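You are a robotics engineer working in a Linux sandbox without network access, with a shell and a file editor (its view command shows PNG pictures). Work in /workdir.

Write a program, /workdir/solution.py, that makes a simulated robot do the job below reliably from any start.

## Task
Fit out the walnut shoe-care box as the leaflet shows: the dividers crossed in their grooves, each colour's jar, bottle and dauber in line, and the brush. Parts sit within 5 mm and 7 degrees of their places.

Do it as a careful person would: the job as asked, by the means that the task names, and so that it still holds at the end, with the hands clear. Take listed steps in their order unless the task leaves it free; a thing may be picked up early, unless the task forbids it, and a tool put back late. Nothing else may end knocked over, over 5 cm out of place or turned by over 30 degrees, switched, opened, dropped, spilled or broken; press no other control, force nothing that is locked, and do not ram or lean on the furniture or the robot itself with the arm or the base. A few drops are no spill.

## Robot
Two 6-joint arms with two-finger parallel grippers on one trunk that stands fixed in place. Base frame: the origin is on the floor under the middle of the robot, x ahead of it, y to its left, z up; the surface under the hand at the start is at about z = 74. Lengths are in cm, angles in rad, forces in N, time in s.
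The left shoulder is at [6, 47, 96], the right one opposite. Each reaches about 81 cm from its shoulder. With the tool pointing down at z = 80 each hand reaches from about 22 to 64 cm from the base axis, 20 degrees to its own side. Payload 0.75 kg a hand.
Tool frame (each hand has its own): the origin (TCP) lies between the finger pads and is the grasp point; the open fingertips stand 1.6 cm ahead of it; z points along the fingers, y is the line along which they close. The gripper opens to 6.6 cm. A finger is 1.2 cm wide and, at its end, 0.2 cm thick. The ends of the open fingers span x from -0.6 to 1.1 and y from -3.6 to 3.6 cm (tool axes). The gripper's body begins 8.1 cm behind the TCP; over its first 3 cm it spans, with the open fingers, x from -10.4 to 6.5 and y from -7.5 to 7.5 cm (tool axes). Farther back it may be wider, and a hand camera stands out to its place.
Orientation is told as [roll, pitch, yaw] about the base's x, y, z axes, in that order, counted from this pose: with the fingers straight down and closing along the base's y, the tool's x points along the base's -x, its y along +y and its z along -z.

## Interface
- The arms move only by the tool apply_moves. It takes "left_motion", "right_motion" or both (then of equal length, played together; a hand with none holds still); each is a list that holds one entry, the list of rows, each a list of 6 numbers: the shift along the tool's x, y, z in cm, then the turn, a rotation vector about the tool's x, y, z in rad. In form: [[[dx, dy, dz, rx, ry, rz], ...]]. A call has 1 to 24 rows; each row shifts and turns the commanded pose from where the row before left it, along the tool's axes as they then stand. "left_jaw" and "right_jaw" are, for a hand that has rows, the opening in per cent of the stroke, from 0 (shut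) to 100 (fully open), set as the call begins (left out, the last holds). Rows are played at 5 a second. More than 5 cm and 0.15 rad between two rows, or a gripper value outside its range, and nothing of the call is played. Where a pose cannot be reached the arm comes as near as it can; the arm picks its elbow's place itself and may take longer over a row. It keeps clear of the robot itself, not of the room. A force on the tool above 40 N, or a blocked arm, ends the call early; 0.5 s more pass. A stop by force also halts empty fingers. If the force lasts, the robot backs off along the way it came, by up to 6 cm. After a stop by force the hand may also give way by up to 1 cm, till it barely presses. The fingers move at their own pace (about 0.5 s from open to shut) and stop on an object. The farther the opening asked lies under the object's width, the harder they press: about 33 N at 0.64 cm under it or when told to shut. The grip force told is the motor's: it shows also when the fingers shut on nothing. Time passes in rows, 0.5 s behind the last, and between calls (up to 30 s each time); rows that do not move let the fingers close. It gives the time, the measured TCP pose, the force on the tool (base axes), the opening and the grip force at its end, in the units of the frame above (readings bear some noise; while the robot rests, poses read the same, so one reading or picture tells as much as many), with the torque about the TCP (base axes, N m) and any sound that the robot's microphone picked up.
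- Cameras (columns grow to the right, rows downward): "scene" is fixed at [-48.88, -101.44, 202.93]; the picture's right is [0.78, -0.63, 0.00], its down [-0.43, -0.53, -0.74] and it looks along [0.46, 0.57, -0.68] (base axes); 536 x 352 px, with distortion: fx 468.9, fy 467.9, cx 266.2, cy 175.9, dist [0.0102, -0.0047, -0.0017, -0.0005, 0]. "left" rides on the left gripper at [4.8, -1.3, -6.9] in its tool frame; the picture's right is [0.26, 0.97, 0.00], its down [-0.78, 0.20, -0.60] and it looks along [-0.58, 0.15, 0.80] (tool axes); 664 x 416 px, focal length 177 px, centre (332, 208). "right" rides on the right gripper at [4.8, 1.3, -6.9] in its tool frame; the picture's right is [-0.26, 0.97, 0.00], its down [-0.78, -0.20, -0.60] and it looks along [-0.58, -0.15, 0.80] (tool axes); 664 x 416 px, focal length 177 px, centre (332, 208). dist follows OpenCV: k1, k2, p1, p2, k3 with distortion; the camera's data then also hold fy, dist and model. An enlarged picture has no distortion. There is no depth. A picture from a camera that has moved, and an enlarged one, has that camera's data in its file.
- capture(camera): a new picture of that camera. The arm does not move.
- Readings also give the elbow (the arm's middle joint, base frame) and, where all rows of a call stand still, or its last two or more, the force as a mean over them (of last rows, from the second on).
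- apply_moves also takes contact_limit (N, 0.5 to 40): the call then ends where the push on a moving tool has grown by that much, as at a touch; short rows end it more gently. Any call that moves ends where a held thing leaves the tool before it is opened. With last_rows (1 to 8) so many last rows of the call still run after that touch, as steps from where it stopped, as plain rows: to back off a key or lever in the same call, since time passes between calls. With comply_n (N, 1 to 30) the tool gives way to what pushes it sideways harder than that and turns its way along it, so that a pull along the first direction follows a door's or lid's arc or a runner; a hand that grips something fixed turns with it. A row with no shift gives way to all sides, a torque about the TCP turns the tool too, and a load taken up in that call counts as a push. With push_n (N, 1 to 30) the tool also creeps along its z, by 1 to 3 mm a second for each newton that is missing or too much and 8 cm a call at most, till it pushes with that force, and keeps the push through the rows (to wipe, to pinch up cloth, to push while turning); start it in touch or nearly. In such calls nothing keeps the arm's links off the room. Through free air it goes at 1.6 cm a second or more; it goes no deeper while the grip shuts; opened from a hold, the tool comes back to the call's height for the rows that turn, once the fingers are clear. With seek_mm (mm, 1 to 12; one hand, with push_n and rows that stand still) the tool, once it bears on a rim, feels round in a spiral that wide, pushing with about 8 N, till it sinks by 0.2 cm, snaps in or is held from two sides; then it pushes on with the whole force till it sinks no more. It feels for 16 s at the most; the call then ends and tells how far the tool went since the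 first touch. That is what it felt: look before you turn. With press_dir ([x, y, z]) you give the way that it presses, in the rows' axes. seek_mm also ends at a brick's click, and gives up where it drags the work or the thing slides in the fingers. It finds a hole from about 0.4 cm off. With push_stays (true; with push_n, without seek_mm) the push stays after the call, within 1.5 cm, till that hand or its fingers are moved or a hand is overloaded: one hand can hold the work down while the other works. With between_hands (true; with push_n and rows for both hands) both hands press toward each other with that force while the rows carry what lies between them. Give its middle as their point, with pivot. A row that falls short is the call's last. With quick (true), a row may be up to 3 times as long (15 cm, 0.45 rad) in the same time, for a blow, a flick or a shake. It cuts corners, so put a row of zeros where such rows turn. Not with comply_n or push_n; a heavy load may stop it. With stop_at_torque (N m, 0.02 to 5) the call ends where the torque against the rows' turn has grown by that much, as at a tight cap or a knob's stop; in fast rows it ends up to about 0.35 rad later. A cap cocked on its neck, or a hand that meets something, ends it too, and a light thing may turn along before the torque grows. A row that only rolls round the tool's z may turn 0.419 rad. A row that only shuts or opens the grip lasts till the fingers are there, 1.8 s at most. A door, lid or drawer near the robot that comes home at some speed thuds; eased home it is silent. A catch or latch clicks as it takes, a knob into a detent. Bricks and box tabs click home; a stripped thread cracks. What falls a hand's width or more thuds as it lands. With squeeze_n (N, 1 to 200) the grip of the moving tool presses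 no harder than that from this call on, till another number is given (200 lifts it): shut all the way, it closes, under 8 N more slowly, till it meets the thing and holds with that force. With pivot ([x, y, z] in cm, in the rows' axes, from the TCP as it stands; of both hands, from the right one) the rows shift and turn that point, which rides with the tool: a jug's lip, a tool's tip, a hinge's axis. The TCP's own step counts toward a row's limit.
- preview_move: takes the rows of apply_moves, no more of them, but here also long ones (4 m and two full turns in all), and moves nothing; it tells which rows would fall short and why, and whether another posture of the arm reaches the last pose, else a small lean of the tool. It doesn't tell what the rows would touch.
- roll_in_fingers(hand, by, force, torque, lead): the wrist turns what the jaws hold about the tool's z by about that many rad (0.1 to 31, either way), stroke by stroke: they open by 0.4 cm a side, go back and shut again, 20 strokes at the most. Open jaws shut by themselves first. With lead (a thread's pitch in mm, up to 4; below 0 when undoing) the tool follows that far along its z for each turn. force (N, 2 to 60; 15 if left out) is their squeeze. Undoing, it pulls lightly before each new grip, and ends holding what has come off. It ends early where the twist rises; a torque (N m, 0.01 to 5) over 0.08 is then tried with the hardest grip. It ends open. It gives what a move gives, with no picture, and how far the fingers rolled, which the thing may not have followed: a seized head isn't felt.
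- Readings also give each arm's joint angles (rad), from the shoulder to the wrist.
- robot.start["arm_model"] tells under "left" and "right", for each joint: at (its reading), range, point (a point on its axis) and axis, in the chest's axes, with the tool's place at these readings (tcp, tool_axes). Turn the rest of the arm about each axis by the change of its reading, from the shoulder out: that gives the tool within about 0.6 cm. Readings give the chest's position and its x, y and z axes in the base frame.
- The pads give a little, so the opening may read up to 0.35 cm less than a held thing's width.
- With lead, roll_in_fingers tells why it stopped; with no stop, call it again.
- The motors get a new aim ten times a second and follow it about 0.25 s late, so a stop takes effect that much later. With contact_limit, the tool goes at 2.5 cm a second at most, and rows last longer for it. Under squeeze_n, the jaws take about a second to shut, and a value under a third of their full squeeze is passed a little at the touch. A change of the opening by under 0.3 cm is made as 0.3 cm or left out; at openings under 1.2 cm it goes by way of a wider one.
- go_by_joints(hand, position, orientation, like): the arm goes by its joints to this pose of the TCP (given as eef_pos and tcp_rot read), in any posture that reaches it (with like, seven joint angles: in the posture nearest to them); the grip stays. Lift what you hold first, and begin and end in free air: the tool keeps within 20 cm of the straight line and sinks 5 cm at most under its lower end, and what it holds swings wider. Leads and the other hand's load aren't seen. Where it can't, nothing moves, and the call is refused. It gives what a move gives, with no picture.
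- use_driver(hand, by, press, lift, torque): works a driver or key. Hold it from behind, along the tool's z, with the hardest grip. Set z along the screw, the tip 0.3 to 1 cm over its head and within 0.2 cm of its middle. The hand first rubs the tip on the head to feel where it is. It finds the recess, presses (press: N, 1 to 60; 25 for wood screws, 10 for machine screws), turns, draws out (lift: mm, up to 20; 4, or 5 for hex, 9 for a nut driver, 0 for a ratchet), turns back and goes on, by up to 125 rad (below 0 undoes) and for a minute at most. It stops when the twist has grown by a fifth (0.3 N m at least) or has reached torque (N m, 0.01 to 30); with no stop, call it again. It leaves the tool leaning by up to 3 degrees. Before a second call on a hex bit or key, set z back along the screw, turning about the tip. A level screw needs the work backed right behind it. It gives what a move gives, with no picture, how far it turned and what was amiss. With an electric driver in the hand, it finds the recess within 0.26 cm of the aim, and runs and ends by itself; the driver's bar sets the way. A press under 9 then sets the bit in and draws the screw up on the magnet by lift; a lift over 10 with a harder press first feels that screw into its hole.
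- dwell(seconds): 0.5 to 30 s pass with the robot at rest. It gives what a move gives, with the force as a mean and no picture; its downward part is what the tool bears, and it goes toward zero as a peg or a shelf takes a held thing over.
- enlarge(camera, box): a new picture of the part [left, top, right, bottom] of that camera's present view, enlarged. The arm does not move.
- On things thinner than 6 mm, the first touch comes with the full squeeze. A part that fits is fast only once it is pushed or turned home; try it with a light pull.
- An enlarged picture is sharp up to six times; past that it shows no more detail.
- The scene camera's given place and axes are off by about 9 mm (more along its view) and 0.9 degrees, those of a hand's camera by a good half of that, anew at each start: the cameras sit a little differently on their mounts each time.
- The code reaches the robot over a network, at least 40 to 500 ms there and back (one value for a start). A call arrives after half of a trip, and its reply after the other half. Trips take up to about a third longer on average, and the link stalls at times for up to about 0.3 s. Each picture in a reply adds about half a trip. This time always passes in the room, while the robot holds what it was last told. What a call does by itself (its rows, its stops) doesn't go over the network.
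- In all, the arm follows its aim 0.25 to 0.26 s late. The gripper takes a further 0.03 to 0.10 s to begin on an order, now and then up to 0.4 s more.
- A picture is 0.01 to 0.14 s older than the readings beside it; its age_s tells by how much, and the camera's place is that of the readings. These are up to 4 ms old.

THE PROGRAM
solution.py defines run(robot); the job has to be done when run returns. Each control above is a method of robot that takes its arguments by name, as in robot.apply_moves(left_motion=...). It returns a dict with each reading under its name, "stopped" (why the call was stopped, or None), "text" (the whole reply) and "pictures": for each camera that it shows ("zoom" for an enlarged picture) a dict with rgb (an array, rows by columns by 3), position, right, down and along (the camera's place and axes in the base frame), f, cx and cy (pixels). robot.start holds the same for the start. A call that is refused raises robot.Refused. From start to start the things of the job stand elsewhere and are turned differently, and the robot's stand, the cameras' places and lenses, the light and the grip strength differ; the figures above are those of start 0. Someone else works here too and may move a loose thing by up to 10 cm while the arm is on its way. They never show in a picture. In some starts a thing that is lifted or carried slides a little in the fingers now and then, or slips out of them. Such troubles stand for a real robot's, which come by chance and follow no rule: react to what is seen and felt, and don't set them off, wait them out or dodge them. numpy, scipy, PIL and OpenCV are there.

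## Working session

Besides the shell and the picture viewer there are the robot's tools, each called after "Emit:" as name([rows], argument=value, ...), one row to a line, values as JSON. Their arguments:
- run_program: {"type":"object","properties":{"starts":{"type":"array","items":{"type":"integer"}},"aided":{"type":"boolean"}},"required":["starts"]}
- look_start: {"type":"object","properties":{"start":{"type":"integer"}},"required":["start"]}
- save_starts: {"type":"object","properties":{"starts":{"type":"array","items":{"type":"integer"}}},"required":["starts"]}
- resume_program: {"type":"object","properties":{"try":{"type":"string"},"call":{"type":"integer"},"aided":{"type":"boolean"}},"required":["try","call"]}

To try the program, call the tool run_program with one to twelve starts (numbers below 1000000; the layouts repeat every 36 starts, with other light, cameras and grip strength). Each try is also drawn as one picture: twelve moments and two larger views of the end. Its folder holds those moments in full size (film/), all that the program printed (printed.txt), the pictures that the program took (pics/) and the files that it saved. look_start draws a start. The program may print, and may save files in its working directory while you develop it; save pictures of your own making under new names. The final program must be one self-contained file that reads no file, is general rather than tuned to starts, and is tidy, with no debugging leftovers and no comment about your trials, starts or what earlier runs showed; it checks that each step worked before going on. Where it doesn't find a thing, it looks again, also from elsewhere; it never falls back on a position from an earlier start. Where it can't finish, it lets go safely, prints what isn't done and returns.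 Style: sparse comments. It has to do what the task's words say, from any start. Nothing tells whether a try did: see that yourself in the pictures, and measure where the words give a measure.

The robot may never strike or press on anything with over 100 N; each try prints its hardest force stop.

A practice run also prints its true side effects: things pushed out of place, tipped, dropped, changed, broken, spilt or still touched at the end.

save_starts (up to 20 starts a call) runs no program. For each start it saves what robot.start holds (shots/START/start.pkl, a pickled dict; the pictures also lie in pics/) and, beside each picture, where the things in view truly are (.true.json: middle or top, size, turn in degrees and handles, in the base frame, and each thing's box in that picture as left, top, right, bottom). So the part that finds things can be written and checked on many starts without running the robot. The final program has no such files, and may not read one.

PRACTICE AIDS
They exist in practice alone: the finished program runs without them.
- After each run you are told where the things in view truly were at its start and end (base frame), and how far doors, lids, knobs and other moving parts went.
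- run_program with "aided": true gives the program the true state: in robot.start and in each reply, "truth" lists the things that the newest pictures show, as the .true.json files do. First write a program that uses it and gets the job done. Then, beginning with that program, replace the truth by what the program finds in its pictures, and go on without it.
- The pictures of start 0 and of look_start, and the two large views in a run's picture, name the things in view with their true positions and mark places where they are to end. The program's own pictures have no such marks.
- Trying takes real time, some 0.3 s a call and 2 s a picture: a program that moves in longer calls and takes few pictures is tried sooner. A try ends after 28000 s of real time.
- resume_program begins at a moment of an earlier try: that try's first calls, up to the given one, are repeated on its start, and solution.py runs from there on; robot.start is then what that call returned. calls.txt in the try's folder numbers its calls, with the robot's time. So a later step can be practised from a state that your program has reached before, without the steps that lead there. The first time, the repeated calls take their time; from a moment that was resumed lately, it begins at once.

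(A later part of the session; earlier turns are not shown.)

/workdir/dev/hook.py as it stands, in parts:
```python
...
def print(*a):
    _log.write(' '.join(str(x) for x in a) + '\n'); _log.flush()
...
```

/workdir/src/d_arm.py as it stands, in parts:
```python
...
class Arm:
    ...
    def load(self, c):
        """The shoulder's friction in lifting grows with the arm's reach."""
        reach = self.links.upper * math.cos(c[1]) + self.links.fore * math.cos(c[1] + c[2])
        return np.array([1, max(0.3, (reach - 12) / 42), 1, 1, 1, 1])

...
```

View /workdir/runs/019_start1/film.png

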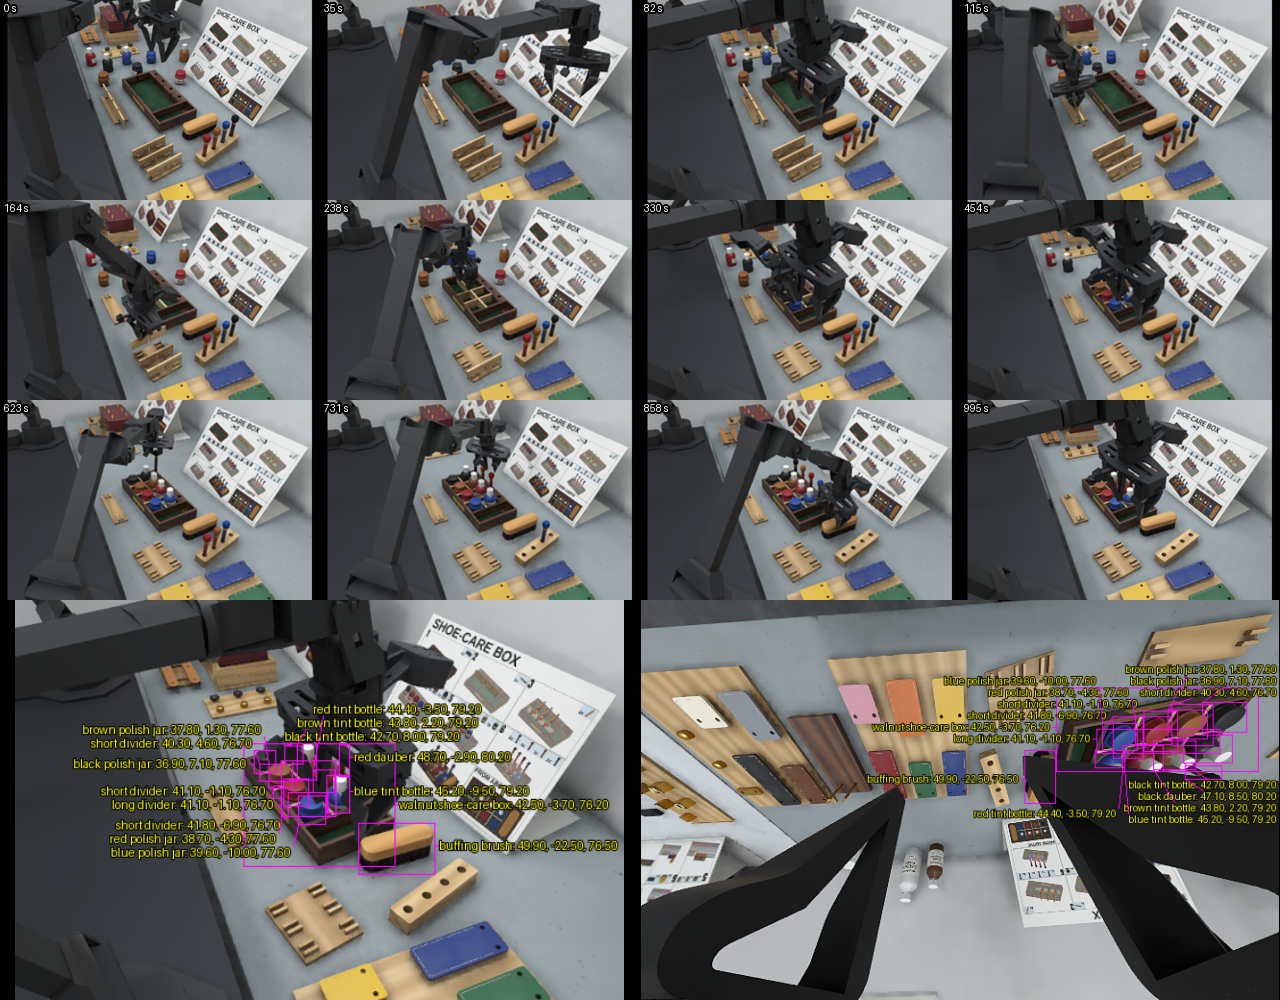

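```bash
cd /workdir; cat src/b_shapes.py | sed -n 95,240p; grep -h -A12 "buffing" shots/1/pics/*scene.true.json | head -30; python3 - <<'E'
import pickle
R=pickle.load(open('runs/019_start1/rec.pkl','rb'))
seen={}
for n,k,r in R['calls']:
    for t in r.get('truth',[]): seen[t['name']]=t
for t in seen.values(): print({k:v for k,v in t.items() if k!='box'})
E
```

```text
        hidden = np.zeros(len(X), bool)
        for lo, hi in self.blocks:
            t0, t1 = (np.subtract(lo, grow) - X) / d, (np.add(hi, grow) - X) / d
            near, far = np.minimum(t0, t1).max(1), np.maximum(t0, t1).min(1)
            hidden |= (near < far) & (far > 0) & (near < 1)
        for r, z0, z1 in self.cylinders:
            a, b = (d[:, :2] ** 2).sum(1), (d[:, :2] * X[:, :2]).sum(1)
            root = np.sqrt(np.maximum(b * b - a * ((X[:, :2] ** 2).sum(1) - (r + grow) ** 2), 0))
            t0, t1 = (z0 - grow - X[:, 2]) / d[:, 2], (z1 + grow - X[:, 2]) / d[:, 2]
            near = np.maximum((-b - root) / a, np.minimum(t0, t1))
            far = np.minimum((-b + root) / a, np.maximum(t0, t1))
            hidden |= (near < far) & (far > 0) & (near < 1)
        return hidden

    def distance(self, X):
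        best = np.full(X.shape[:-1], 99.0)
        for lo, hi in self.blocks:
            d = np.maximum(np.subtract(lo, X), X - hi)
            best = np.minimum(best, np.linalg.norm(np.maximum(d, 0), axis=-1) + np.minimum(d.max(-1), 0))
        if self.cylinders:
            radius = np.hypot(X[..., 0], X[..., 1])
            for r, z0, z1 in self.cylinders:
                a, b = radius - r, np.maximum(z0 - X[..., 2], X[..., 2] - z1)
                best = np.minimum(best, np.hypot(np.maximum(a, 0), np.maximum(b, 0)) + np.minimum(np.maximum(a, b), 0))
        return best


def rectangle(x0, x1, y0, y1):
    return [(x0, y0), (x1, y0), (x1, y1), (x0, y1)]


# The box's frame: x towards the rail with the holes, y away from the brush bay, z from the table.
RIM, FLOOR = 4.4, 1.0
COLOURS = ("black", "brown", "red", "blue")
COLUMNS = (11.45, 5.65, -0.15, -5.95)
GROOVES = (8.55, 2.75, -3.05)
CROSS = (-1.1, 2.75)
JAR_ROW, BOTTLE_ROW, HOLE_ROW, BAY = -4.0, 1.8, 6.2, -11.85


def box_shape():
    s = Shape()
    outer, bay = rectangle(-7.6, 7.6, -15.05, 15.05), rectangle(-7.0, 7.0, -14.25, -9.45)
    g, x = 0.36, CROSS[0]
    well = [(-6.6, -8.55), (x - g, -8.55), (x - g, -8.95), (x + g, -8.95), (x + g, -8.55), (4.4, -8.55)]
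    for y in GROOVES[::-1]:
        well += [(4.4, y - g), (4.8, y - g), (4.8, y + g), (4.4, y + g)]
    well += [(4.4, 14.05), (x + g, 14.05), (x + g, 14.45), (x - g, 14.45), (x - g, 14.05), (-6.6, 14.05)]
    for y in GROOVES:
        well += [(-6.6, y + g), (-7.0, y + g), (-7.0, y - g), (-6.6, y - g)]
    holes = [[(HOLE_ROW + 0.66 * math.cos(a), y - 0.66 * math.sin(a)) for a in np.arange(16) * np.pi / 8] for y in COLUMNS]
    for outline in [outer, well[::-1], bay[::-1]] + holes:
        s.rim(outline, RIM, 1, "walnut", step=0.3)
    s.corners(outer, 1.0, RIM, "walnut")
    for outline in (rectangle(-6.6, 4.4, -8.55, 14.05), rectangle(-7.0, 4.4, -14.25, -9.45)):
        for P, Q in zip(outline, outline[1:] + outline[:1]):
            s.edge((*P, 1.06), (*Q, 1.06), UP, (P[1] - Q[1], Q[0] - P[0], 0), "felt", 0.4, concave=True)
    s.blocks = [((-7.6, -15.05, 0), (7.6, 15.05, FLOOR)), ((-7.6, -15.05, 0), (7.6, -14.25, RIM)),
                ((-7.6, -15.05, 0), (-7.0, 15.05, RIM)), ((7.0, -15.05, 0), (7.6, 15.05, RIM)),
                ((-7.0, 14.45, 0), (7.0, 15.05, RIM)), ((-7.0, -9.45, 0), (7.0, -8.95, RIM)),
                ((4.8, -9.0, 0), (7.0, 14.5, RIM))]
    for y in COLUMNS:
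        s.blocks += [((-7.0, y - 2.54, 0), (-6.6, y + 2.54, RIM)), ((4.4, y - 2.54, 0), (4.8, y + 2.54, RIM))]
    for x in (JAR_ROW, BOTTLE_ROW):
        s.blocks += [((x - 2.54, 14.05, 0), (x + 2.54, 14.45, RIM)), ((x - 2.54, -8.95, 0), (x + 2.54, -8.55, RIM))]
    return s


def divider_shape(long):
    s = Shape()
    half = 11.65 if long else 5.85
    outline = [(-half, 0)]
    if not long:
        outline += [(-0.36, 0), (-0.36, 1.75), (0.36, 1.75), (0.36, 0)]
    outline += [(half, 0), (half, 3.4)]
    if long:
        for x in (5.8, 0, -5.8):
            outline += [(x + 0.36, 3.4), (x + 0.36, 1.65), (x - 0.36, 1.65), (x - 0.36, 3.4)]
    outline += [(-half, 3.4)]
    axes = np.array([[1.0, 0, 0], [0, 0, -1], [0, 1, 0]])
    s.rim(outline, 0.3, 1, "pine", axes, 0.25)
    s.rim(outline, -0.3, -1, "pine", axes, 0.25)
    s.corners(outline, -0.3, 0.3, "pine", axes, 0.1)
    if long:
        s.blocks = [((-half, -0.3, 0), (half, 0.3, 1.65))]
        s.blocks += [((a, -0.3, 0), (b, 0.3, 3.4)) for a, b in ((-half, -6.16), (-5.44, -0.36), (0.36, 5.44), (6.16, half))]
    else:
        s.blocks = [((-half, -0.3, 1.75), (half, 0.3, 3.4)), ((-half, -0.3, 0), (-0.36, 0.3, 3.4)), ((0.36, -0.3, 0), (half, 0.3, 3.4))]
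    return s


def jar_shape(colour):
    s = Shape()
    s.lathe([(0, 0), (2.1, 0), (2.3, 0.25), (2.3, 3.35), (2.05, 3.7), (2.05, 5.3), (0, 5.3)], [colour] * 6)
    s.cylinders = [(2.28, 0.2, 3.35), (2.04, 0, 5.3)]
    return s


def bottle_shape(colour):
    s = Shape()
    s.lathe([(0, 0), (2.05, 0), (2.25, 0.25), (2.25, 5.0), (1.75, 5.85), (1.15, 6.35), (1.15, 8.4), (0, 8.4)],
            [colour] * 5 + ["white"] * 2)
    s.cylinders = [(2.23, 0.2, 5.0), (1.73, 0, 5.85), (1.14, 0, 8.4)]
    return s


def dauber_shape(colour):
    s = Shape()
    s.lathe([(0, 0), (0.55, 0), (0.55, 7.3), (0.62, 8.1), (1.08, 8.9), (1.08, 9.7), (0.7, 10.4), (0, 10.4)],
            [colour, colour, None, colour, colour, colour, colour])
    s.cylinders = [(0.54, 0, 10.4), (1.06, 8.9, 9.7), (0.69, 8.3, 10.4)]
    return s


def brush_shape():
    s = Shape()
    outline = [(cx + 1.3 * math.cos(a), cy + 1.3 * math.sin(a))
               for k, (cx, cy) in enumerate(((5.0, 0.5), (-5.0, 0.5), (-5.0, -0.5), (5.0, -0.5)))
               for a in (k + np.arange(4) / 3) * np.pi / 2]
    s.rim(outline, 4.9, 1, "beech")
    s.rim(outline, 3.1, -1, "beech")
    s.corners(outline, 3.1, 4.9, "beech")
    s.blocks = [((-5.0, -1.8, 3.1), (5.0, 1.8, 4.9)), ((-6.3, -0.5, 3.1), (6.3, 0.5, 4.9)), ((-5.8, -1.4, 0), (5.8, 1.4, 4.9))]
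    return s


# The fingers' middle lies beside the TCP by PAD along the tool's x; their ends are TIP ahead of it.
PAD, TIP = 0.25, 1.6


def finger_shape(side, opening):
    s = Shape()
    ring = [[np.array([PAD + x, side * (opening / 2 + y), TIP - d]) for x, y in
             ((0.5 + 0.227 * d, 0.02 + 0.088 * d), (0.5 + 0.227 * d, 0.1 + 0.389 * d),
              (-0.5 - 0.326 * d, 0.1 + 0.389 * d), (-0.5 - 0.326 * d, 0.02 + 0.088 * d))] for d in (0, 3)]
    normals = [unit(side * np.cross(ring[1][i] - ring[0][i], ring[0][(i + 1) % 4] - ring[0][i])) for i in range(4)]
    for i in range(4):
        s.edge(ring[0][i], ring[1][i], normals[i - 1], normals[i], "finger", 0.15)
        s.edge(ring[0][i], ring[0][(i + 1) % 4], normals[i], UP, "finger", 0.06)
    return s


def finger_hull(side, opening):
    points = [(PAD + sx * w, side * (opening / 2 + y), z) for sx in (-1, 1)
              for w, ys, z in ((0.6, (-0.07, 0.2), TIP + 0.08), (2.3, (0.3, 2.75), -3.5), (2.5, (0.3, 3.3), -5.0)) for y in ys]
    return np.array(points + [(1.0, side * (opening / 2 + 9), -6.0), (-3.0, side * (opening / 2 + 0.3), -8.0)])
{'name': 'walnut shoe-care box', 'centre': [42.5, -3.7, 76.2], 'size': [30.1, 15.2, 4.4], 'yaw': -82.0, 'tilt': 0, 'foot_top_z': [74.0, 78.4]}
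{'name': 'long divider', 'centre': [41.1, -1.1, 76.7], 'size': [23.3, 0.6, 3.4], 'yaw': -82.0, 'tilt': 0, 'foot_top_z': [75.0, 78.4]}
{'name': 'short divider', 'centre': [40.3, 4.6, 76.7], 'size': [11.7, 0.6, 3.4], 'yaw': -172.0, 'tilt': 0, 'foot_top_z': [75.0, 78.4]}
{'name': 'black polish jar', 'centre': [36.9, 7.1, 77.6], 'size': [4.7, 4.7, 5.3], 'yaw': -116.0, 'tilt': 0, 'foot_top_z': [75.0, 80.3]}
{'name': 'black tint bottle', 'centre': [42.7, 8.0, 79.2], 'size': [4.6, 4.6, 8.4], 'yaw': 119.0, 'tilt': 0, 'foot_top_z': [75.0, 83.4]}
{'name': 'black dauber', 'centre': [47.1, 8.5, 80.2], 'size': [2.2, 2.2, 10.4], 'yaw': 43.0, 'tilt': 0, 'foot_top_z': [75.0, 85.4]}
{'name': 'brown polish jar', 'centre': [37.8, 1.3, 77.6], 'size': [4.7, 4.7, 5.3], 'yaw': 111.0, 'tilt': 0, 'foot_top_z': [75.0, 80.3]}
{'name': 'brown tint bottle', 'centre': [43.8, 2.2, 79.2], 'size': [4.6, 4.6, 8.4], 'yaw': 159.0, 'tilt': 0, 'foot_top_z': [75.0, 83.4]}
{'name': 'brown dauber', 'centre': [47.8, 2.8, 80.2], 'size': [2.2, 2.2, 10.4], 'yaw': 58.0, 'tilt': 0, 'foot_top_z': [75.0, 85.4]}
{'name': 'red polish jar', 'centre': [38.7, -4.3, 77.6], 'size': [4.7, 4.7, 5.3], 'yaw': -10.0, 'tilt': 0, 'foot_top_z': [75.0, 80.3]}
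{'name': 'red tint bottle', 'centre': [44.4, -3.5, 79.2], 'size': [4.6, 4.6, 8.4], 'yaw': -60.0, 'tilt': 0, 'foot_top_z': [75.0, 83.4]}
{'name': 'red dauber', 'centre': [48.7, -2.9, 80.2], 'size': [2.2, 2.2, 10.4], 'yaw': -4.0, 'tilt': 0, 'foot_top_z': [75.0, 85.4]}
{'name': 'blue polish jar', 'centre': [39.6, -10.0, 77.6], 'size': [4.7, 4.7, 5.3], 'yaw': 82.0, 'tilt': 0, 'foot_top_z': [75.0, 80.3]}
{'name': 'blue tint bottle', 'centre': [45.2, -9.5, 79.2], 'size': [4.6, 4.6, 8.4], 'yaw': -39.0, 'tilt': 0, 'foot_top_z': [75.0, 83.4]}
```

```bash
cd /workdir; grep -n -A14 "pick red jar" runs/019_start10/log.txt | cut -c1-150; grep -E "opening" runs/019_start*/log.txt | awk '{print $3}' | sort | uniq -c | sort -k2 -n | awk '{printf "%s:%s ",$2,$1}'; echo; for s in 1 6 5; do grep -E "  pick|placed" runs/019_start$s/log.txt | grep -v brush | awk '/pick/{printf "%s |", $0} /placed/{print substr($0,9)}' | sed 's/  */ /g' | cut -c1-190; echo; done
```

```text
150:  pick red jar right score 0.02 off [ 0.02 -0.09 -0.01  0.    0.    0.  ] lean 40 
151-MISHAP the red jar isn't where it was opening 6.56 [ 66.4 -12.2  83.6]
152-   [call 191 picture 45]
153-   box fit 0.73 141 [-0.071 -0.172 -0.028 -0.004  0.     0.004]
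154-   [call 193 picture 46]
155-   box fit 0.61 394 [-0.02  -0.128 -0.029 -0.002  0.001  0.002]
156-   find red jar 1.66 0.49 [68.  -6.3 73.9]
157-   [call 195 picture 47]
158-  pick black jar right score 0.41 off [ 0.01  0.11 -0.07  0.    0.    0.  ] lean 32 
159-   down [-0.075 -0.061  0.11   0.    -0.003 -0.002]
160-   opening 3.97 [-0.228 -0.081 -0.236 -0.002  0.003  0.   ]
161-   [call 206 picture 48]
162-   held [np.float64(0.5), np.float64(0.51)] 92 [ 0.303  0.005  0.111  0.003  0.032 -0.001]
163-   box fit 0.71 231 [-0.131 -0.052  0.022 -0.002 -0.001  0.001]
164-   down [-0.099 -0.008 -0.013 -0.003  0.003  0.004]
black:1 brush:1 red:1 fingers:61 0.47:5 0.48:4 0.49:4 0.5:4 1.81:1 1.83:1 1.97:1 1.98:1 2.0:2 2.01:4 2.04:3 2.06:1 2.17:3 2.19:5 2.2:5 3.47:1 3.91:12 3.92:32 3.94:1 3.97:7 3.98:4 4.0:1 4.03:1 4.09:1 4.35:1 4.4:1 4.54:2 4.56:7 4.59:2 4.71:3 
 pick long divider right score 0.66 off [ 0.08 -0.03 -0.01 0. 0. -0. ] lean 8 | long divider 0.74 [-0.047 -0.084 0.042 -0.004 0.007 -0.002]
 pick short divider right score 0.59 off [ 0.08 -0.06 -0.06 0. 0. -0.01] lean 0 | short divider 0.83 [-0.01 -0.207 0.012 -0.058 0.003 0.004]
 pick short divider right score 0.6 off [ 0.08 -0. -0.04 0. 0. 0. ] lean 0 | short divider 0.64 [ 0.112 -0.025 0.058 0.002 -0.001 -0.001]
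 pick short divider right score 0.67 off [-0.09 -0.08 -0.04 0. 0. 0. ] lean 32 | short divider 0.61 [-0.031 -0.087 0.023 0.002 -0.003 0.003]
 pick blue jar left score 0.4 off [ 0.07 0. -0.1 0. 0. 0. ] lean 32 | blue jar 0.55 [0.129 0.122 0.001 0.015 0.015 0.005]
 pick red jar left score 0.36 off [ 0.04 -0.06 -0.07 0. 0. 0. ] lean 32 | red jar 0.52 [ 0.102 0.232 -0.055 0.028 0.008 0.004]
 pick brown jar left score 0.5 off [ 0.03 0.08 -0.03 0. 0. 0. ] lean 8 | brown jar 0.57 [-0.058 0.086 -0.083 0.031 0.024 0.002]
 pick black jar left score 0.53 off [ 0. 0.11 -0.02 0. 0. 0. ] lean 0 | black jar 0.5 [ 0.155 -0.265 -0.059 -0.027 -0.033 0.002]
 pick blue bottle left score 0.56 off [-0.07 0.05 0.04 0. 0. 0. ] lean 40 | blue bottle 0.68 [-0.052 0.012 0.066 0.007 0.005 0.001]
 pick red bottle left score 0.54 off [-0.07 0.15 -0.03 0. 0. 0. ] lean 24 | red bottle 0.61 [-0.082 0.266 0.02 0.019 0.012 0.002]
 pick brown bottle left score 0.49 off [-0.11 -0. 0.07 0. 0. 0. ] lean 32 | brown bottle 0.62 [ 0.101 0.028 0.007 0.003 0.011 -0. ]
 pick black bottle left score 0.0 off [ 0.06 -0.02 0. 0. 0. 0. ] lean 0 | pick black bottle left score 0.68 off [ 0.05 -0.03 -0.11 0. 0. 0. ] lean 0 | black bottle 0.68 [-0.075 0.018 0.02 -0
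 pick black dauber right score 0.63 off [-0.01 0.01 -0.05 0. 0. 0. ] lean 40 | black dauber 0.69 [-0.061 0.019 -0.118 -0.006 0.006 0.003]
 pick brown dauber right score 0.54 off [ 0.05 0.11 -0.06 0. 0. 0. ] lean 32 | brown dauber 0.69 [-0.106 -0.013 -0.079 -0.007 0.001 0.005]
 pick red dauber right score 0.58 off [ 0.06 0.07 -0.07 0. 0. 0. ] lean 24 | red dauber 0.7 [-0.031 0.051 -0.112 -0.004 0.006 0.004]
 pick blue dauber right score 0.61 off [ 0.12 0.27 -0.04 0. 0. 0. ] lean 16 | blue dauber 0.71 [ 0.014 0.025 -0.074 -0.004 0.005 0.004]

 pick long divider left score 0.61 off [ 0.03 0.09 -0.09 0. 0. 0.01] lean 24 | long divider 0.63 [ 0.028 -0.038 0.034 -0.003 0.007 -0.001]
 pick short divider right score 0.62 off [-0.05 0.03 0.02 0. 0. 0. ] lean 32 | pick short divider right score 0.63 off [-0.01 -0.06 0. 0. 0. -0. ] lean 32 | short divider 0.74 [-0.09 0.042 0
 pick short divider right score 0.61 off [-0.01 0.1 -0.07 0. 0. -0. ] lean 40 | short divider 0.73 [-0.006 0.073 0.086 0.002 0.004 -0.001]
 pick short divider right score 0.55 off [ 0.13 0.3 -0.08 0. 0. 0. ] lean 0 relay | short divider 0.8 [ 0.324 0.067 -0.043 0.002 -0.078 0.002]
 pick short divider left score 0.51 off [ 0.08 -0.08 -0.03 -0. 0. 0. ] lean 16 | short divider 0.68 [-0.085 0.032 0.109 -0. 0.008 0.005]
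 pick blue jar left score 0.39 off [0.06 0.06 0.01 0. 0. 0. ] lean 32 | blue jar 0.5 [0.021 0.105 0.014 0.023 0.017 0.002]
 pick brown jar left score 0.38 off [-0.02 0.08 -0.1 0. 0. 0. ] lean 16 | brown jar 0.52 [-0.058 0.081 0.006 0.021 0.039 0.001]
 pick red jar left score 0.38 off [-0.01 0.1 -0.01 0. 0. 0. ] lean 24 | pick red jar left score 0.39 off [-0.02 0.02 -0.01 0. 0. 0. ] lean 24 | pick red jar left score 0.4 off [-0.02 -0.08 -
 pick black jar left score 0.48 off [-0.02 0.08 0.02 0. 0. 0. ] lean 8 | pick black jar left score 0.48 off [-0.15 -0.1 -0.05 0. 0. 0. ] lean 8 | pick black jar left score 0.47 off [ 0.08 -0
 pick blue bottle right score 0.54 off [-0.15 -0.06 -0.03 0. 0. 0. ] lean 48 | pick blue bottle right score 0.56 off [ 0.09 -0.09 -0.01 0. 0. 0. ] lean 48 | blue bottle 0.65 [ 0.132 -0.057 0
 pick brown bottle left score 0.36 off [-0.08 0.09 -0.04 0. 0. 0. ] lean 40 | brown bottle 0.68 [-0.204 0.008 0.108 0.011 0.001 -0.001]
 pick red bottle left score 0.41 off [ 0.1 0.06 -0.1 0. 0. 0. ] lean 32 | red bottle 0.52 [-0.106 0.167 0.045 0.02 0.024 0.003]
 pick black bottle left score 0.48 off [-0. 0.03 -0.03 0. 0. 0. ] lean 16 | black bottle 0.66 [-0.082 0.103 0.006 0.017 -0.021 0.003]
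 pick black dauber right score 0.57 off [-0.08 -0.19 -0.1 0. 0. 0. ] lean 48 relay | black dauber 0.6 [-0.043 0.061 -0.175 -0.008 0.008 -0.001]
 pick black dauber left score 0.59 off [ 0.04 -0.07 -0.03 0. 0. 0. ] lean 40 | black dauber 0.67 [ 0.061 -0.001 -0.11 0.01 0.001 0.002]
 pick brown dauber right score 0.58 off [-0.19 0.01 -0.18 0. 0. 0. ] lean 56 | brown dauber 0.7 [-0.036 -0.079 -0.2 -0.007 0.005 -0. ]
 pick red dauber right score 0.63 off [-0.25 -0.05 -0.09 0. 0. 0. ] lean 48 | red dauber 0.61 [-0.045 0.023 -0.152 -0.007 0.01 -0. ]
 pick blue dauber right score 0.67 off [-0.26 -0.02 -0.13 0. 0. 0. ] lean 40 | blue dauber 0.61 [ 0.019 -0.013 -0.143 -0.005 0.005 0. ]

 pick long divider right score 0.61 off [-0.14 -0.01 0.1 0. 0. -0. ] lean 0 | long divider 0.72 [-0.029 0.063 0.042 0.001 -0.008 -0.001]
 pick short divider right score 0.58 off [ 0.03 -0.13 -0.03 0. 0. -0. ] lean 0 | short divider 0.67 [ 0.062 -0.023 0.121 -0.003 -0.002 -0.005]
 pick short divider right score 0.63 off [-0.12 -0.08 -0.02 0. 0. -0.01] lean 8 | short divider 0.7 [ 0.06 0.021 0.056 -0.006 -0.006 -0.004]
 pick short divider right score 0.61 off [-0.16 -0.03 0.1 0. 0. -0.01] lean 8 | short divider 0.7 [ 0.027 -0.03 0.067 -0.007 -0.006 -0.007]
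 pick red jar left score 0.39 off [ 0.15 -0.16 -0.06 0. 0. 0. ] lean 48 | red jar 0.47 [ 0.363 0.117 -0.091 0.013 -0.027 -0. ]
 pick black jar right score 0.47 off [-0.01 -0.15 0.13 0. 0. 0. ] lean 40 | pick black jar right score 0.47 off [0.03 0.02 0.06 0. 0. 0. ] lean 40 | black jar 0.49 [-0.092 -0.112 -0.08 -0.03
 pick blue jar left score 0.38 off [ 0.11 -0.08 -0.12 0. 0. 0. ] lean 32 | pick blue jar left score 0.38 off [ 0.1 -0.02 -0.03 0. 0. 0. ] lean 32 | pick blue jar left score 0.39 off [-0.04 -
 pick brown jar right score 0.38 off [-0.05 -0.07 -0.04 0. 0. 0. ] lean 16 | pick brown jar right score 0.37 off [-0.02 -0.02 0.03 0. 0. 0. ] lean 16 | pick brown jar right score 0.39 off [ 
 pick black bottle left score 0.65 off [ 0.09 -0.19 -0.1 0. 0. 0. ] lean 0 relay | black bottle 0.65 [-0.04 0.12 -0.218 -0.004 -0.004 -0. ]
 pick brown bottle left score 0.51 off [ 0.04 -0.12 -0.13 0. 0. 0. ] lean 48 | brown bottle 0.63 [-0.086 -0.258 0.02 0.003 -0.004 0.002]
 pick red bottle left score 0.46 off [ 0.07 -0.11 -0.1 0. 0. 0. ] lean 40 | red bottle 0.61 [-0.142 -0.256 0.031 -0.008 0.002 0. ]
 pick blue bottle left score 0.51 off [ 0.01 -0.17 -0.06 0. 0. 0. ] lean 24 | blue bottle 0.63 [ 0.207 -0.153 0.018 -0.019 -0.018 -0.001]
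 pick black bottle right score 0.58 off [-0.08 0.03 0.05 0. 0. 0. ] lean 8 | black bottle 0.62 [ 0.123 0.019 -0.003 -0.004 -0.015 0.001]
 pick blue dauber right score 0.55 off [ 0.04 -0.05 -0.03 0. 0. 0. ] lean 8 | blue dauber 0.56 [ 0.136 -0.066 0.177 -0.006 -0.016 0. ]
 pick brown dauber right score 0.53 off [ 0.01 -0.12 -0.02 0. 0. 0. ] lean 0 | brown dauber 0.45 [ 0.006 0.133 -0.051 0.02 0.005 0.001]
 pick black dauber right score 0.52 off [-0.09 -0.04 -0.07 0. 0. 0. ] lean 0 | black dauber 0.38 [-0.135 0.158 -0.055 0.025 0.003 0. ]
 pick red dauber right score 0.54 off [-0.06 -0.13 -0.06 0. 0. 0. ] lean 0 | red dauber 0.57 [ 0.022 0.004 -0.061 0.008 -0.007 0. ]
```

```bash
cd /workdir; grep -B3 -A3 -E "pick (red jar|black jar|brush)" runs/019_start6/log.txt | grep -E "picture|pick|opening" | cut -c1-130 | head -50; grep -E "MISHAP" runs/019_start*/log.txt | grep -v brush | cut -c1-140
```

```text
   [call 233 picture 51]
  pick red jar left score 0.38 off [-0.01  0.1  -0.01  0.    0.    0.  ] lean 24 
   opening 4.56 [ 0.118 -0.104  0.518  0.002  0.007  0.005]
MISHAP the fingers missed the red jar opening 4.56 [64.7 35.2 79. ]
   [call 248 picture 52]
  pick red jar left score 0.39 off [-0.02  0.02 -0.01  0.    0.    0.  ] lean 24 
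   opening 4.56 [ 0.101  0.005  1.1   -0.014  0.007  0.   ]
MISHAP the fingers missed the red jar opening 4.56 [64.7 35.1 78.4]
   [call 260 picture 53]
  pick red jar left score 0.4 off [-0.02 -0.08 -0.01  0.    0.    0.  ] lean 24 
   opening 3.97 [-0.305  0.1   -0.242  0.004  0.01   0.004]
   [call 269 picture 54]
   [call 280 picture 56]
  pick black jar left score 0.48 off [-0.02  0.08  0.02  0.    0.    0.  ] lean 8 
   opening 4.59 [ 0.103  0.056  0.999 -0.001  0.003  0.002]
MISHAP the fingers missed the black jar opening 4.59 [55.8 23.3 78.5]
   [call 292 picture 57]
  pick black jar left score 0.48 off [-0.15 -0.1  -0.05  0.    0.    0.  ] lean 8 
   opening 4.59 [ 0.194 -0.035  1.067 -0.008 -0.004 -0.001]
MISHAP the fingers missed the black jar opening 4.59 [55.5 23.3 78.3]
   [call 304 picture 58]
  pick black jar left score 0.47 off [ 0.08 -0.12  0.06  0.    0.    0.  ] lean 8 
   opening 4.4 [-0.114 -0.035  0.164  0.001  0.001 -0.003]
MISHAP the fingers missed the black jar opening 4.4 [55.9 23.2 79.3]
   [call 313 picture 59]
  pick black jar left score 0.46 off [ 0.14 -0.07  0.01  0.    0.    0.  ] lean 8 
   opening 4.03 [-0.035 -0.092  0.011 -0.002  0.001 -0.005]
   [call 321 picture 60]
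   [call 565 picture 105]
  pick brush right score 0.0 off [ 0.01  0.12  0.    0.    0.   -0.  ] lean 24 
MISHAP the brush isn't where it was opening 6.6 [ 61.5 -18.4  83.7]
   [call 571 picture 106]
   [call 575 picture 108]
  pick brush right score 0.37 off [-0.12  0.25  0.16  0.    0.   -0.02] lean 8 
   opening 3.91 [-0.01   0.043 -0.115  0.008  0.003  0.001]
MISHAP the fingers missed the brush opening 3.91 [ 55.2 -16.7  79.5]
   [call 590 picture 109]
  pick brush right score 0.39 off [-0.08  0.09  0.19  0.    0.    0.  ] lean 8 
   opening 3.91 [ 0.06  -0.087  0.114  0.006  0.01  -0.   ]
MISHAP the fingers missed the brush opening 3.91 [ 55.  -16.4  79.5]
   [call 602 picture 110]
  pick brush right score 0.52 off [-0.06  0.24  0.33  0.    0.    0.  ] lean 8 
   opening 3.91 [-0.099 -0.107 -0.17  -0.005  0.004  0.01 ]
MISHAP the fingers missed the brush opening 3.91 [ 55.1 -16.2  80.1]
   [call 612 picture 111]
  pick brush right score 0.55 off [-0.01  0.19  0.13  0.    0.   -0.03] lean 8 
   opening 3.91 [-0.054 -0.024 -0.069 -0.004 -0.     0.006]
MISHAP the fingers missed the brush opening 3.91 [ 55.1 -16.   80.1]
   [call 622 picture 112]
  pick brush right score 0.57 off [ 0.08  0.14  0.08  0.    0.   -0.01] lean 8 
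runs/019_start1/log.txt:MISHAP the black bottle isn't where it was opening 6.6 [31.7 25.4 87.2]
runs/019_start10/log.txt:MISHAP the red jar isn't where it was opening 6.56 [ 66.4 -12.2  83.6]
runs/019_start5/log.txt:MISHAP the fingers missed the black jar opening 4.56 [37.8 15.  79.2]
runs/019_start5/log.txt:MISHAP the fingers missed the blue jar opening 4.54 [57.7 21.4 79. ]
runs/019_start5/log.txt:MISHAP the fingers missed the blue jar opening 4.56 [57.8 21.4 78.7]
runs/019_start5/log.txt:MISHAP the fingers missed the blue jar opening 4.54 [57.8 21.5 79. ]
runs/019_start5/log.txt:MISHAP the fingers missed the brown jar opening 4.56 [33.7  5.7 79.1]
runs/019_start5/log.txt:MISHAP the fingers missed the brown jar opening 4.56 [33.7  5.6 79. ]
runs/019_start5/log.txt:MISHAP the fingers missed the brown jar opening 4.56 [33.7  5.8 79. ]
runs/019_start6/log.txt:MISHAP the fingers missed the short divider opening 1.83 [ 42.3 -18.6  77.5]
runs/019_start6/log.txt:MISHAP the fingers missed the red jar opening 4.56 [64.7 35.2 79. ]
runs/019_start6/log.txt:MISHAP the fingers missed the red jar opening 4.56 [64.7 35.1 78.4]
runs/019_start6/log.txt:MISHAP the fingers missed the black jar opening 4.59 [55.8 23.3 78.5]
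runs/019_start6/log.txt:MISHAP the fingers missed the black jar opening 4.59 [55.5 23.3 78.3]
runs/019_start6/log.txt:MISHAP the fingers missed the black jar opening 4.4 [55.9 23.2 79.3]
runs/019_start6/log.txt:MISHAP the fingers missed the blue bottle opening 3.47 [67.2 -8.1 81.3]
```

```bash
cd /workdir; for s in 6 5 1; do grep -A2 -E "  pick" runs/019_start$s/log.txt | grep -v "^--" | awk '/pick/{printf "\n%s %s %s l%s |", $2,$3,$4,$NF} /down|opening/{gsub(/[\[\]]/," "); if($1=="down") printf " d %5.2f %5.2f %5.2f |", $2,$3,$4; else if ($1=="opening") printf " o %4.2f  %5.2f %5.2f %5.2f", $2,$3,$4,$5}' | grep -v brush | sed 's/ score//'; done
```

```text
long divider left l24 | d -0.08 -0.02 -0.12 | o 0.47  -0.09 -0.06 -0.08
short divider right l32 | d -0.05  0.06  0.87 | o 1.83  -0.05  0.03  0.92
short divider right l32 | d  0.03 -0.10  0.15 | o 0.47   0.08 -0.08  0.16
short divider right l40 | d -0.05 -0.07 -0.18 | o 0.47  -0.07 -0.23 -0.16
short divider right lrelay | d  0.08  0.07  0.08 | o 0.47   0.06  0.05  0.10
short divider left l16 | d  0.07 -0.01  0.30 | o 0.47   0.12 -0.05  0.32
blue jar left l32 | d  0.01  0.08 -0.01 | o 3.97  -0.01  0.11 -0.18
brown jar left l16 | d  0.10  0.03  0.03 | o 4.09   0.10  0.10 -0.03
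red jar left l24 | d  0.12 -0.09  0.49 | o 4.56   0.12 -0.10  0.52
red jar left l24 | d  0.09  0.02  1.05 | o 4.56   0.10  0.01  1.10
red jar left l24 | d -0.01  0.03  0.06 | o 3.97  -0.30  0.10 -0.24
black jar left l8 | d  0.07  0.05  0.97 | o 4.59   0.10  0.06  1.00
black jar left l8 | d  0.22 -0.02  1.06 | o 4.59   0.19 -0.04  1.07
black jar left l8 | d  0.05 -0.08  0.30 | o 4.40  -0.11 -0.04  0.16
black jar left l8 | d -0.03 -0.06 -0.02 | o 4.03  -0.04 -0.09  0.01
blue bottle right l48 | d  0.04  0.08  0.79 | o 3.47  -0.01  0.08  0.75
blue bottle right l48 | d  0.04  0.01  0.39 | o 2.17  -0.01 -0.05  0.27
brown bottle left l40 | d  0.04 -0.06  0.15 | o 2.17   0.04 -0.07  0.18
red bottle left l32 | d -0.02 -0.04  0.10 | o 2.17  -0.00 -0.04  0.16
black bottle left l16 | d  0.06  0.03 -0.02 | o 2.20   0.06  0.03  0.01
black dauber right lrelay | d -0.04 -0.07 -0.07 | o 2.01   0.01 -0.08  0.10
black dauber left l40 | d  0.06 -0.08  0.23 | o 1.98   0.08 -0.07  0.28
brown dauber right l56 | d -0.01 -0.00 -0.10 | o 2.01  -0.00  0.01 -0.08
red dauber right l48 | d -0.05 -0.07 -0.06 | o 2.01  -0.01 -0.11 -0.02
blue dauber right l40 | d  0.06 -0.02  0.06 | o 2.01   0.08 -0.04  0.10

long divider right l0 | d  0.00  0.06  0.12 | o 0.49   0.03  0.06  0.14
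short divider right l0 | d  0.02  0.02  0.04 | o 0.49   0.06  0.02  0.08
short divider right l8 | d -0.03 -0.03 -0.05 | o 0.49  -0.04 -0.03 -0.02
short divider right l8 | d  0.07  0.04 -0.07 | o 0.49   0.11  0.03 -0.07
red jar left l48 | d  0.01  0.09 -0.05 | o 3.94  -0.06  0.12 -0.22
black jar right l40 | d -0.04 -0.06  0.20 | o 4.56  -0.04 -0.07  0.20
black jar right l40 | d  0.04  0.02  0.09 | o 3.97  -0.01 -0.16 -0.16
blue jar left l32 | d  0.02  0.07  0.21 | o 4.54  -0.01  0.04  0.23
blue jar left l32 | d -0.03  0.01  0.51 | o 4.56  -0.02  0.02  0.55
blue jar left l32 | d  0.03 -0.03  0.28 | o 4.54  -0.12 -0.03  0.25
blue jar left l32 | d -0.01 -0.01  0.11 | o 3.97  -0.22  0.07 -0.20
brown jar right l16 | d -0.04 -0.10  0.33 | o 4.56  -0.04 -0.07  0.36
brown jar right l16 | d  0.09  0.14  0.48 | o 4.56  -0.00  0.01  0.49
brown jar right l16 | d  0.01 -0.05  0.47 | o 4.56   0.03 -0.05  0.50
brown jar right l16 | d -0.04  0.01  0.06 | o 3.97  -0.07 -0.12 -0.03
black bottle left lrelay | d  0.02  0.07 -0.02 | o 2.19   0.02  0.07  0.04
brown bottle left l48 | d -0.04  0.08  0.16 | o 2.19  -0.01  0.13  0.19
red bottle left l40 | d  0.05 -0.01  0.12 | o 2.19   0.05 -0.00  0.15
blue bottle left l24 | d -0.09  0.02 -0.05 | o 2.19  -0.09  0.00 -0.02
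black bottle right l8 | d  0.06  0.02  0.20 | o 2.19   0.03 -0.04  0.23
blue dauber right l8 | d  0.17 -0.03  0.72 | o 1.81   0.20 -0.01  0.75
brown dauber right l0 | d -0.04  0.01  0.22 | o 1.97  -0.04  0.05  0.25
black dauber right l0 | d  0.02 -0.08 -0.02 | o 2.00   0.08 -0.09  0.07
red dauber right l0 | d  0.04  0.01  0.12 | o 2.00   0.06 -0.03  0.15

long divider right l8 | d  0.04  0.05  0.06 | o 0.50   0.03  0.13  0.12
short divider right l0 | d -0.03  0.05 -0.12 | o 0.50   0.00  0.07 -0.10
short divider right l0 | d -0.02 -0.02  0.12 | o 0.50  -0.01  0.03  0.13
short divider right l32 | d -0.07 -0.01 -0.13 | o 0.50  -0.01 -0.03 -0.08
blue jar left l32 | d -0.06  0.06  0.02 | o 3.98  -0.11  0.02 -0.17
red jar left l32 | d  0.07  0.01  0.03 | o 3.98  -0.07  0.12 -0.21
brown jar left l8 | d  0.05 -0.03 -0.04 | o 3.98   0.06 -0.05 -0.02
black jar left l0 | d -0.00  0.05  0.04 | o 3.98   0.01  0.04  0.06
blue bottle left l40 | d  0.09  0.01  0.37 | o 2.20   0.05 -0.01  0.27
red bottle left l24 | d -0.01  0.09 -0.07 | o 2.20  -0.03  0.12 -0.04
brown bottle left l32 | d  0.00 -0.05  0.03 | o 2.20   0.01 -0.05  0.10
black bottle left l0 |
black bottle left l0 | d  0.00  0.00  0.01 | o 2.20  -0.02  0.01  0.05
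black dauber right l40 | d -0.03 -0.07 -0.10 | o 2.04   0.00 -0.10 -0.06
brown dauber right l32 | d  0.07 -0.01  0.15 | o 2.04  -0.02 -0.00  0.20
red dauber right l24 | d  0.04 -0.03 -0.09 | o 2.06   0.06 -0.01 -0.07
blue dauber right l16 | d  0.31 -0.08  0.09 | o 2.04   0.26 -0.11  0.10
```

```bash
cd /workdir; python3 dev/pics.py 019_start6 51 56 54 109 s=2.2 x0=180 x1=484 h=230
```

```text
(no output)
```

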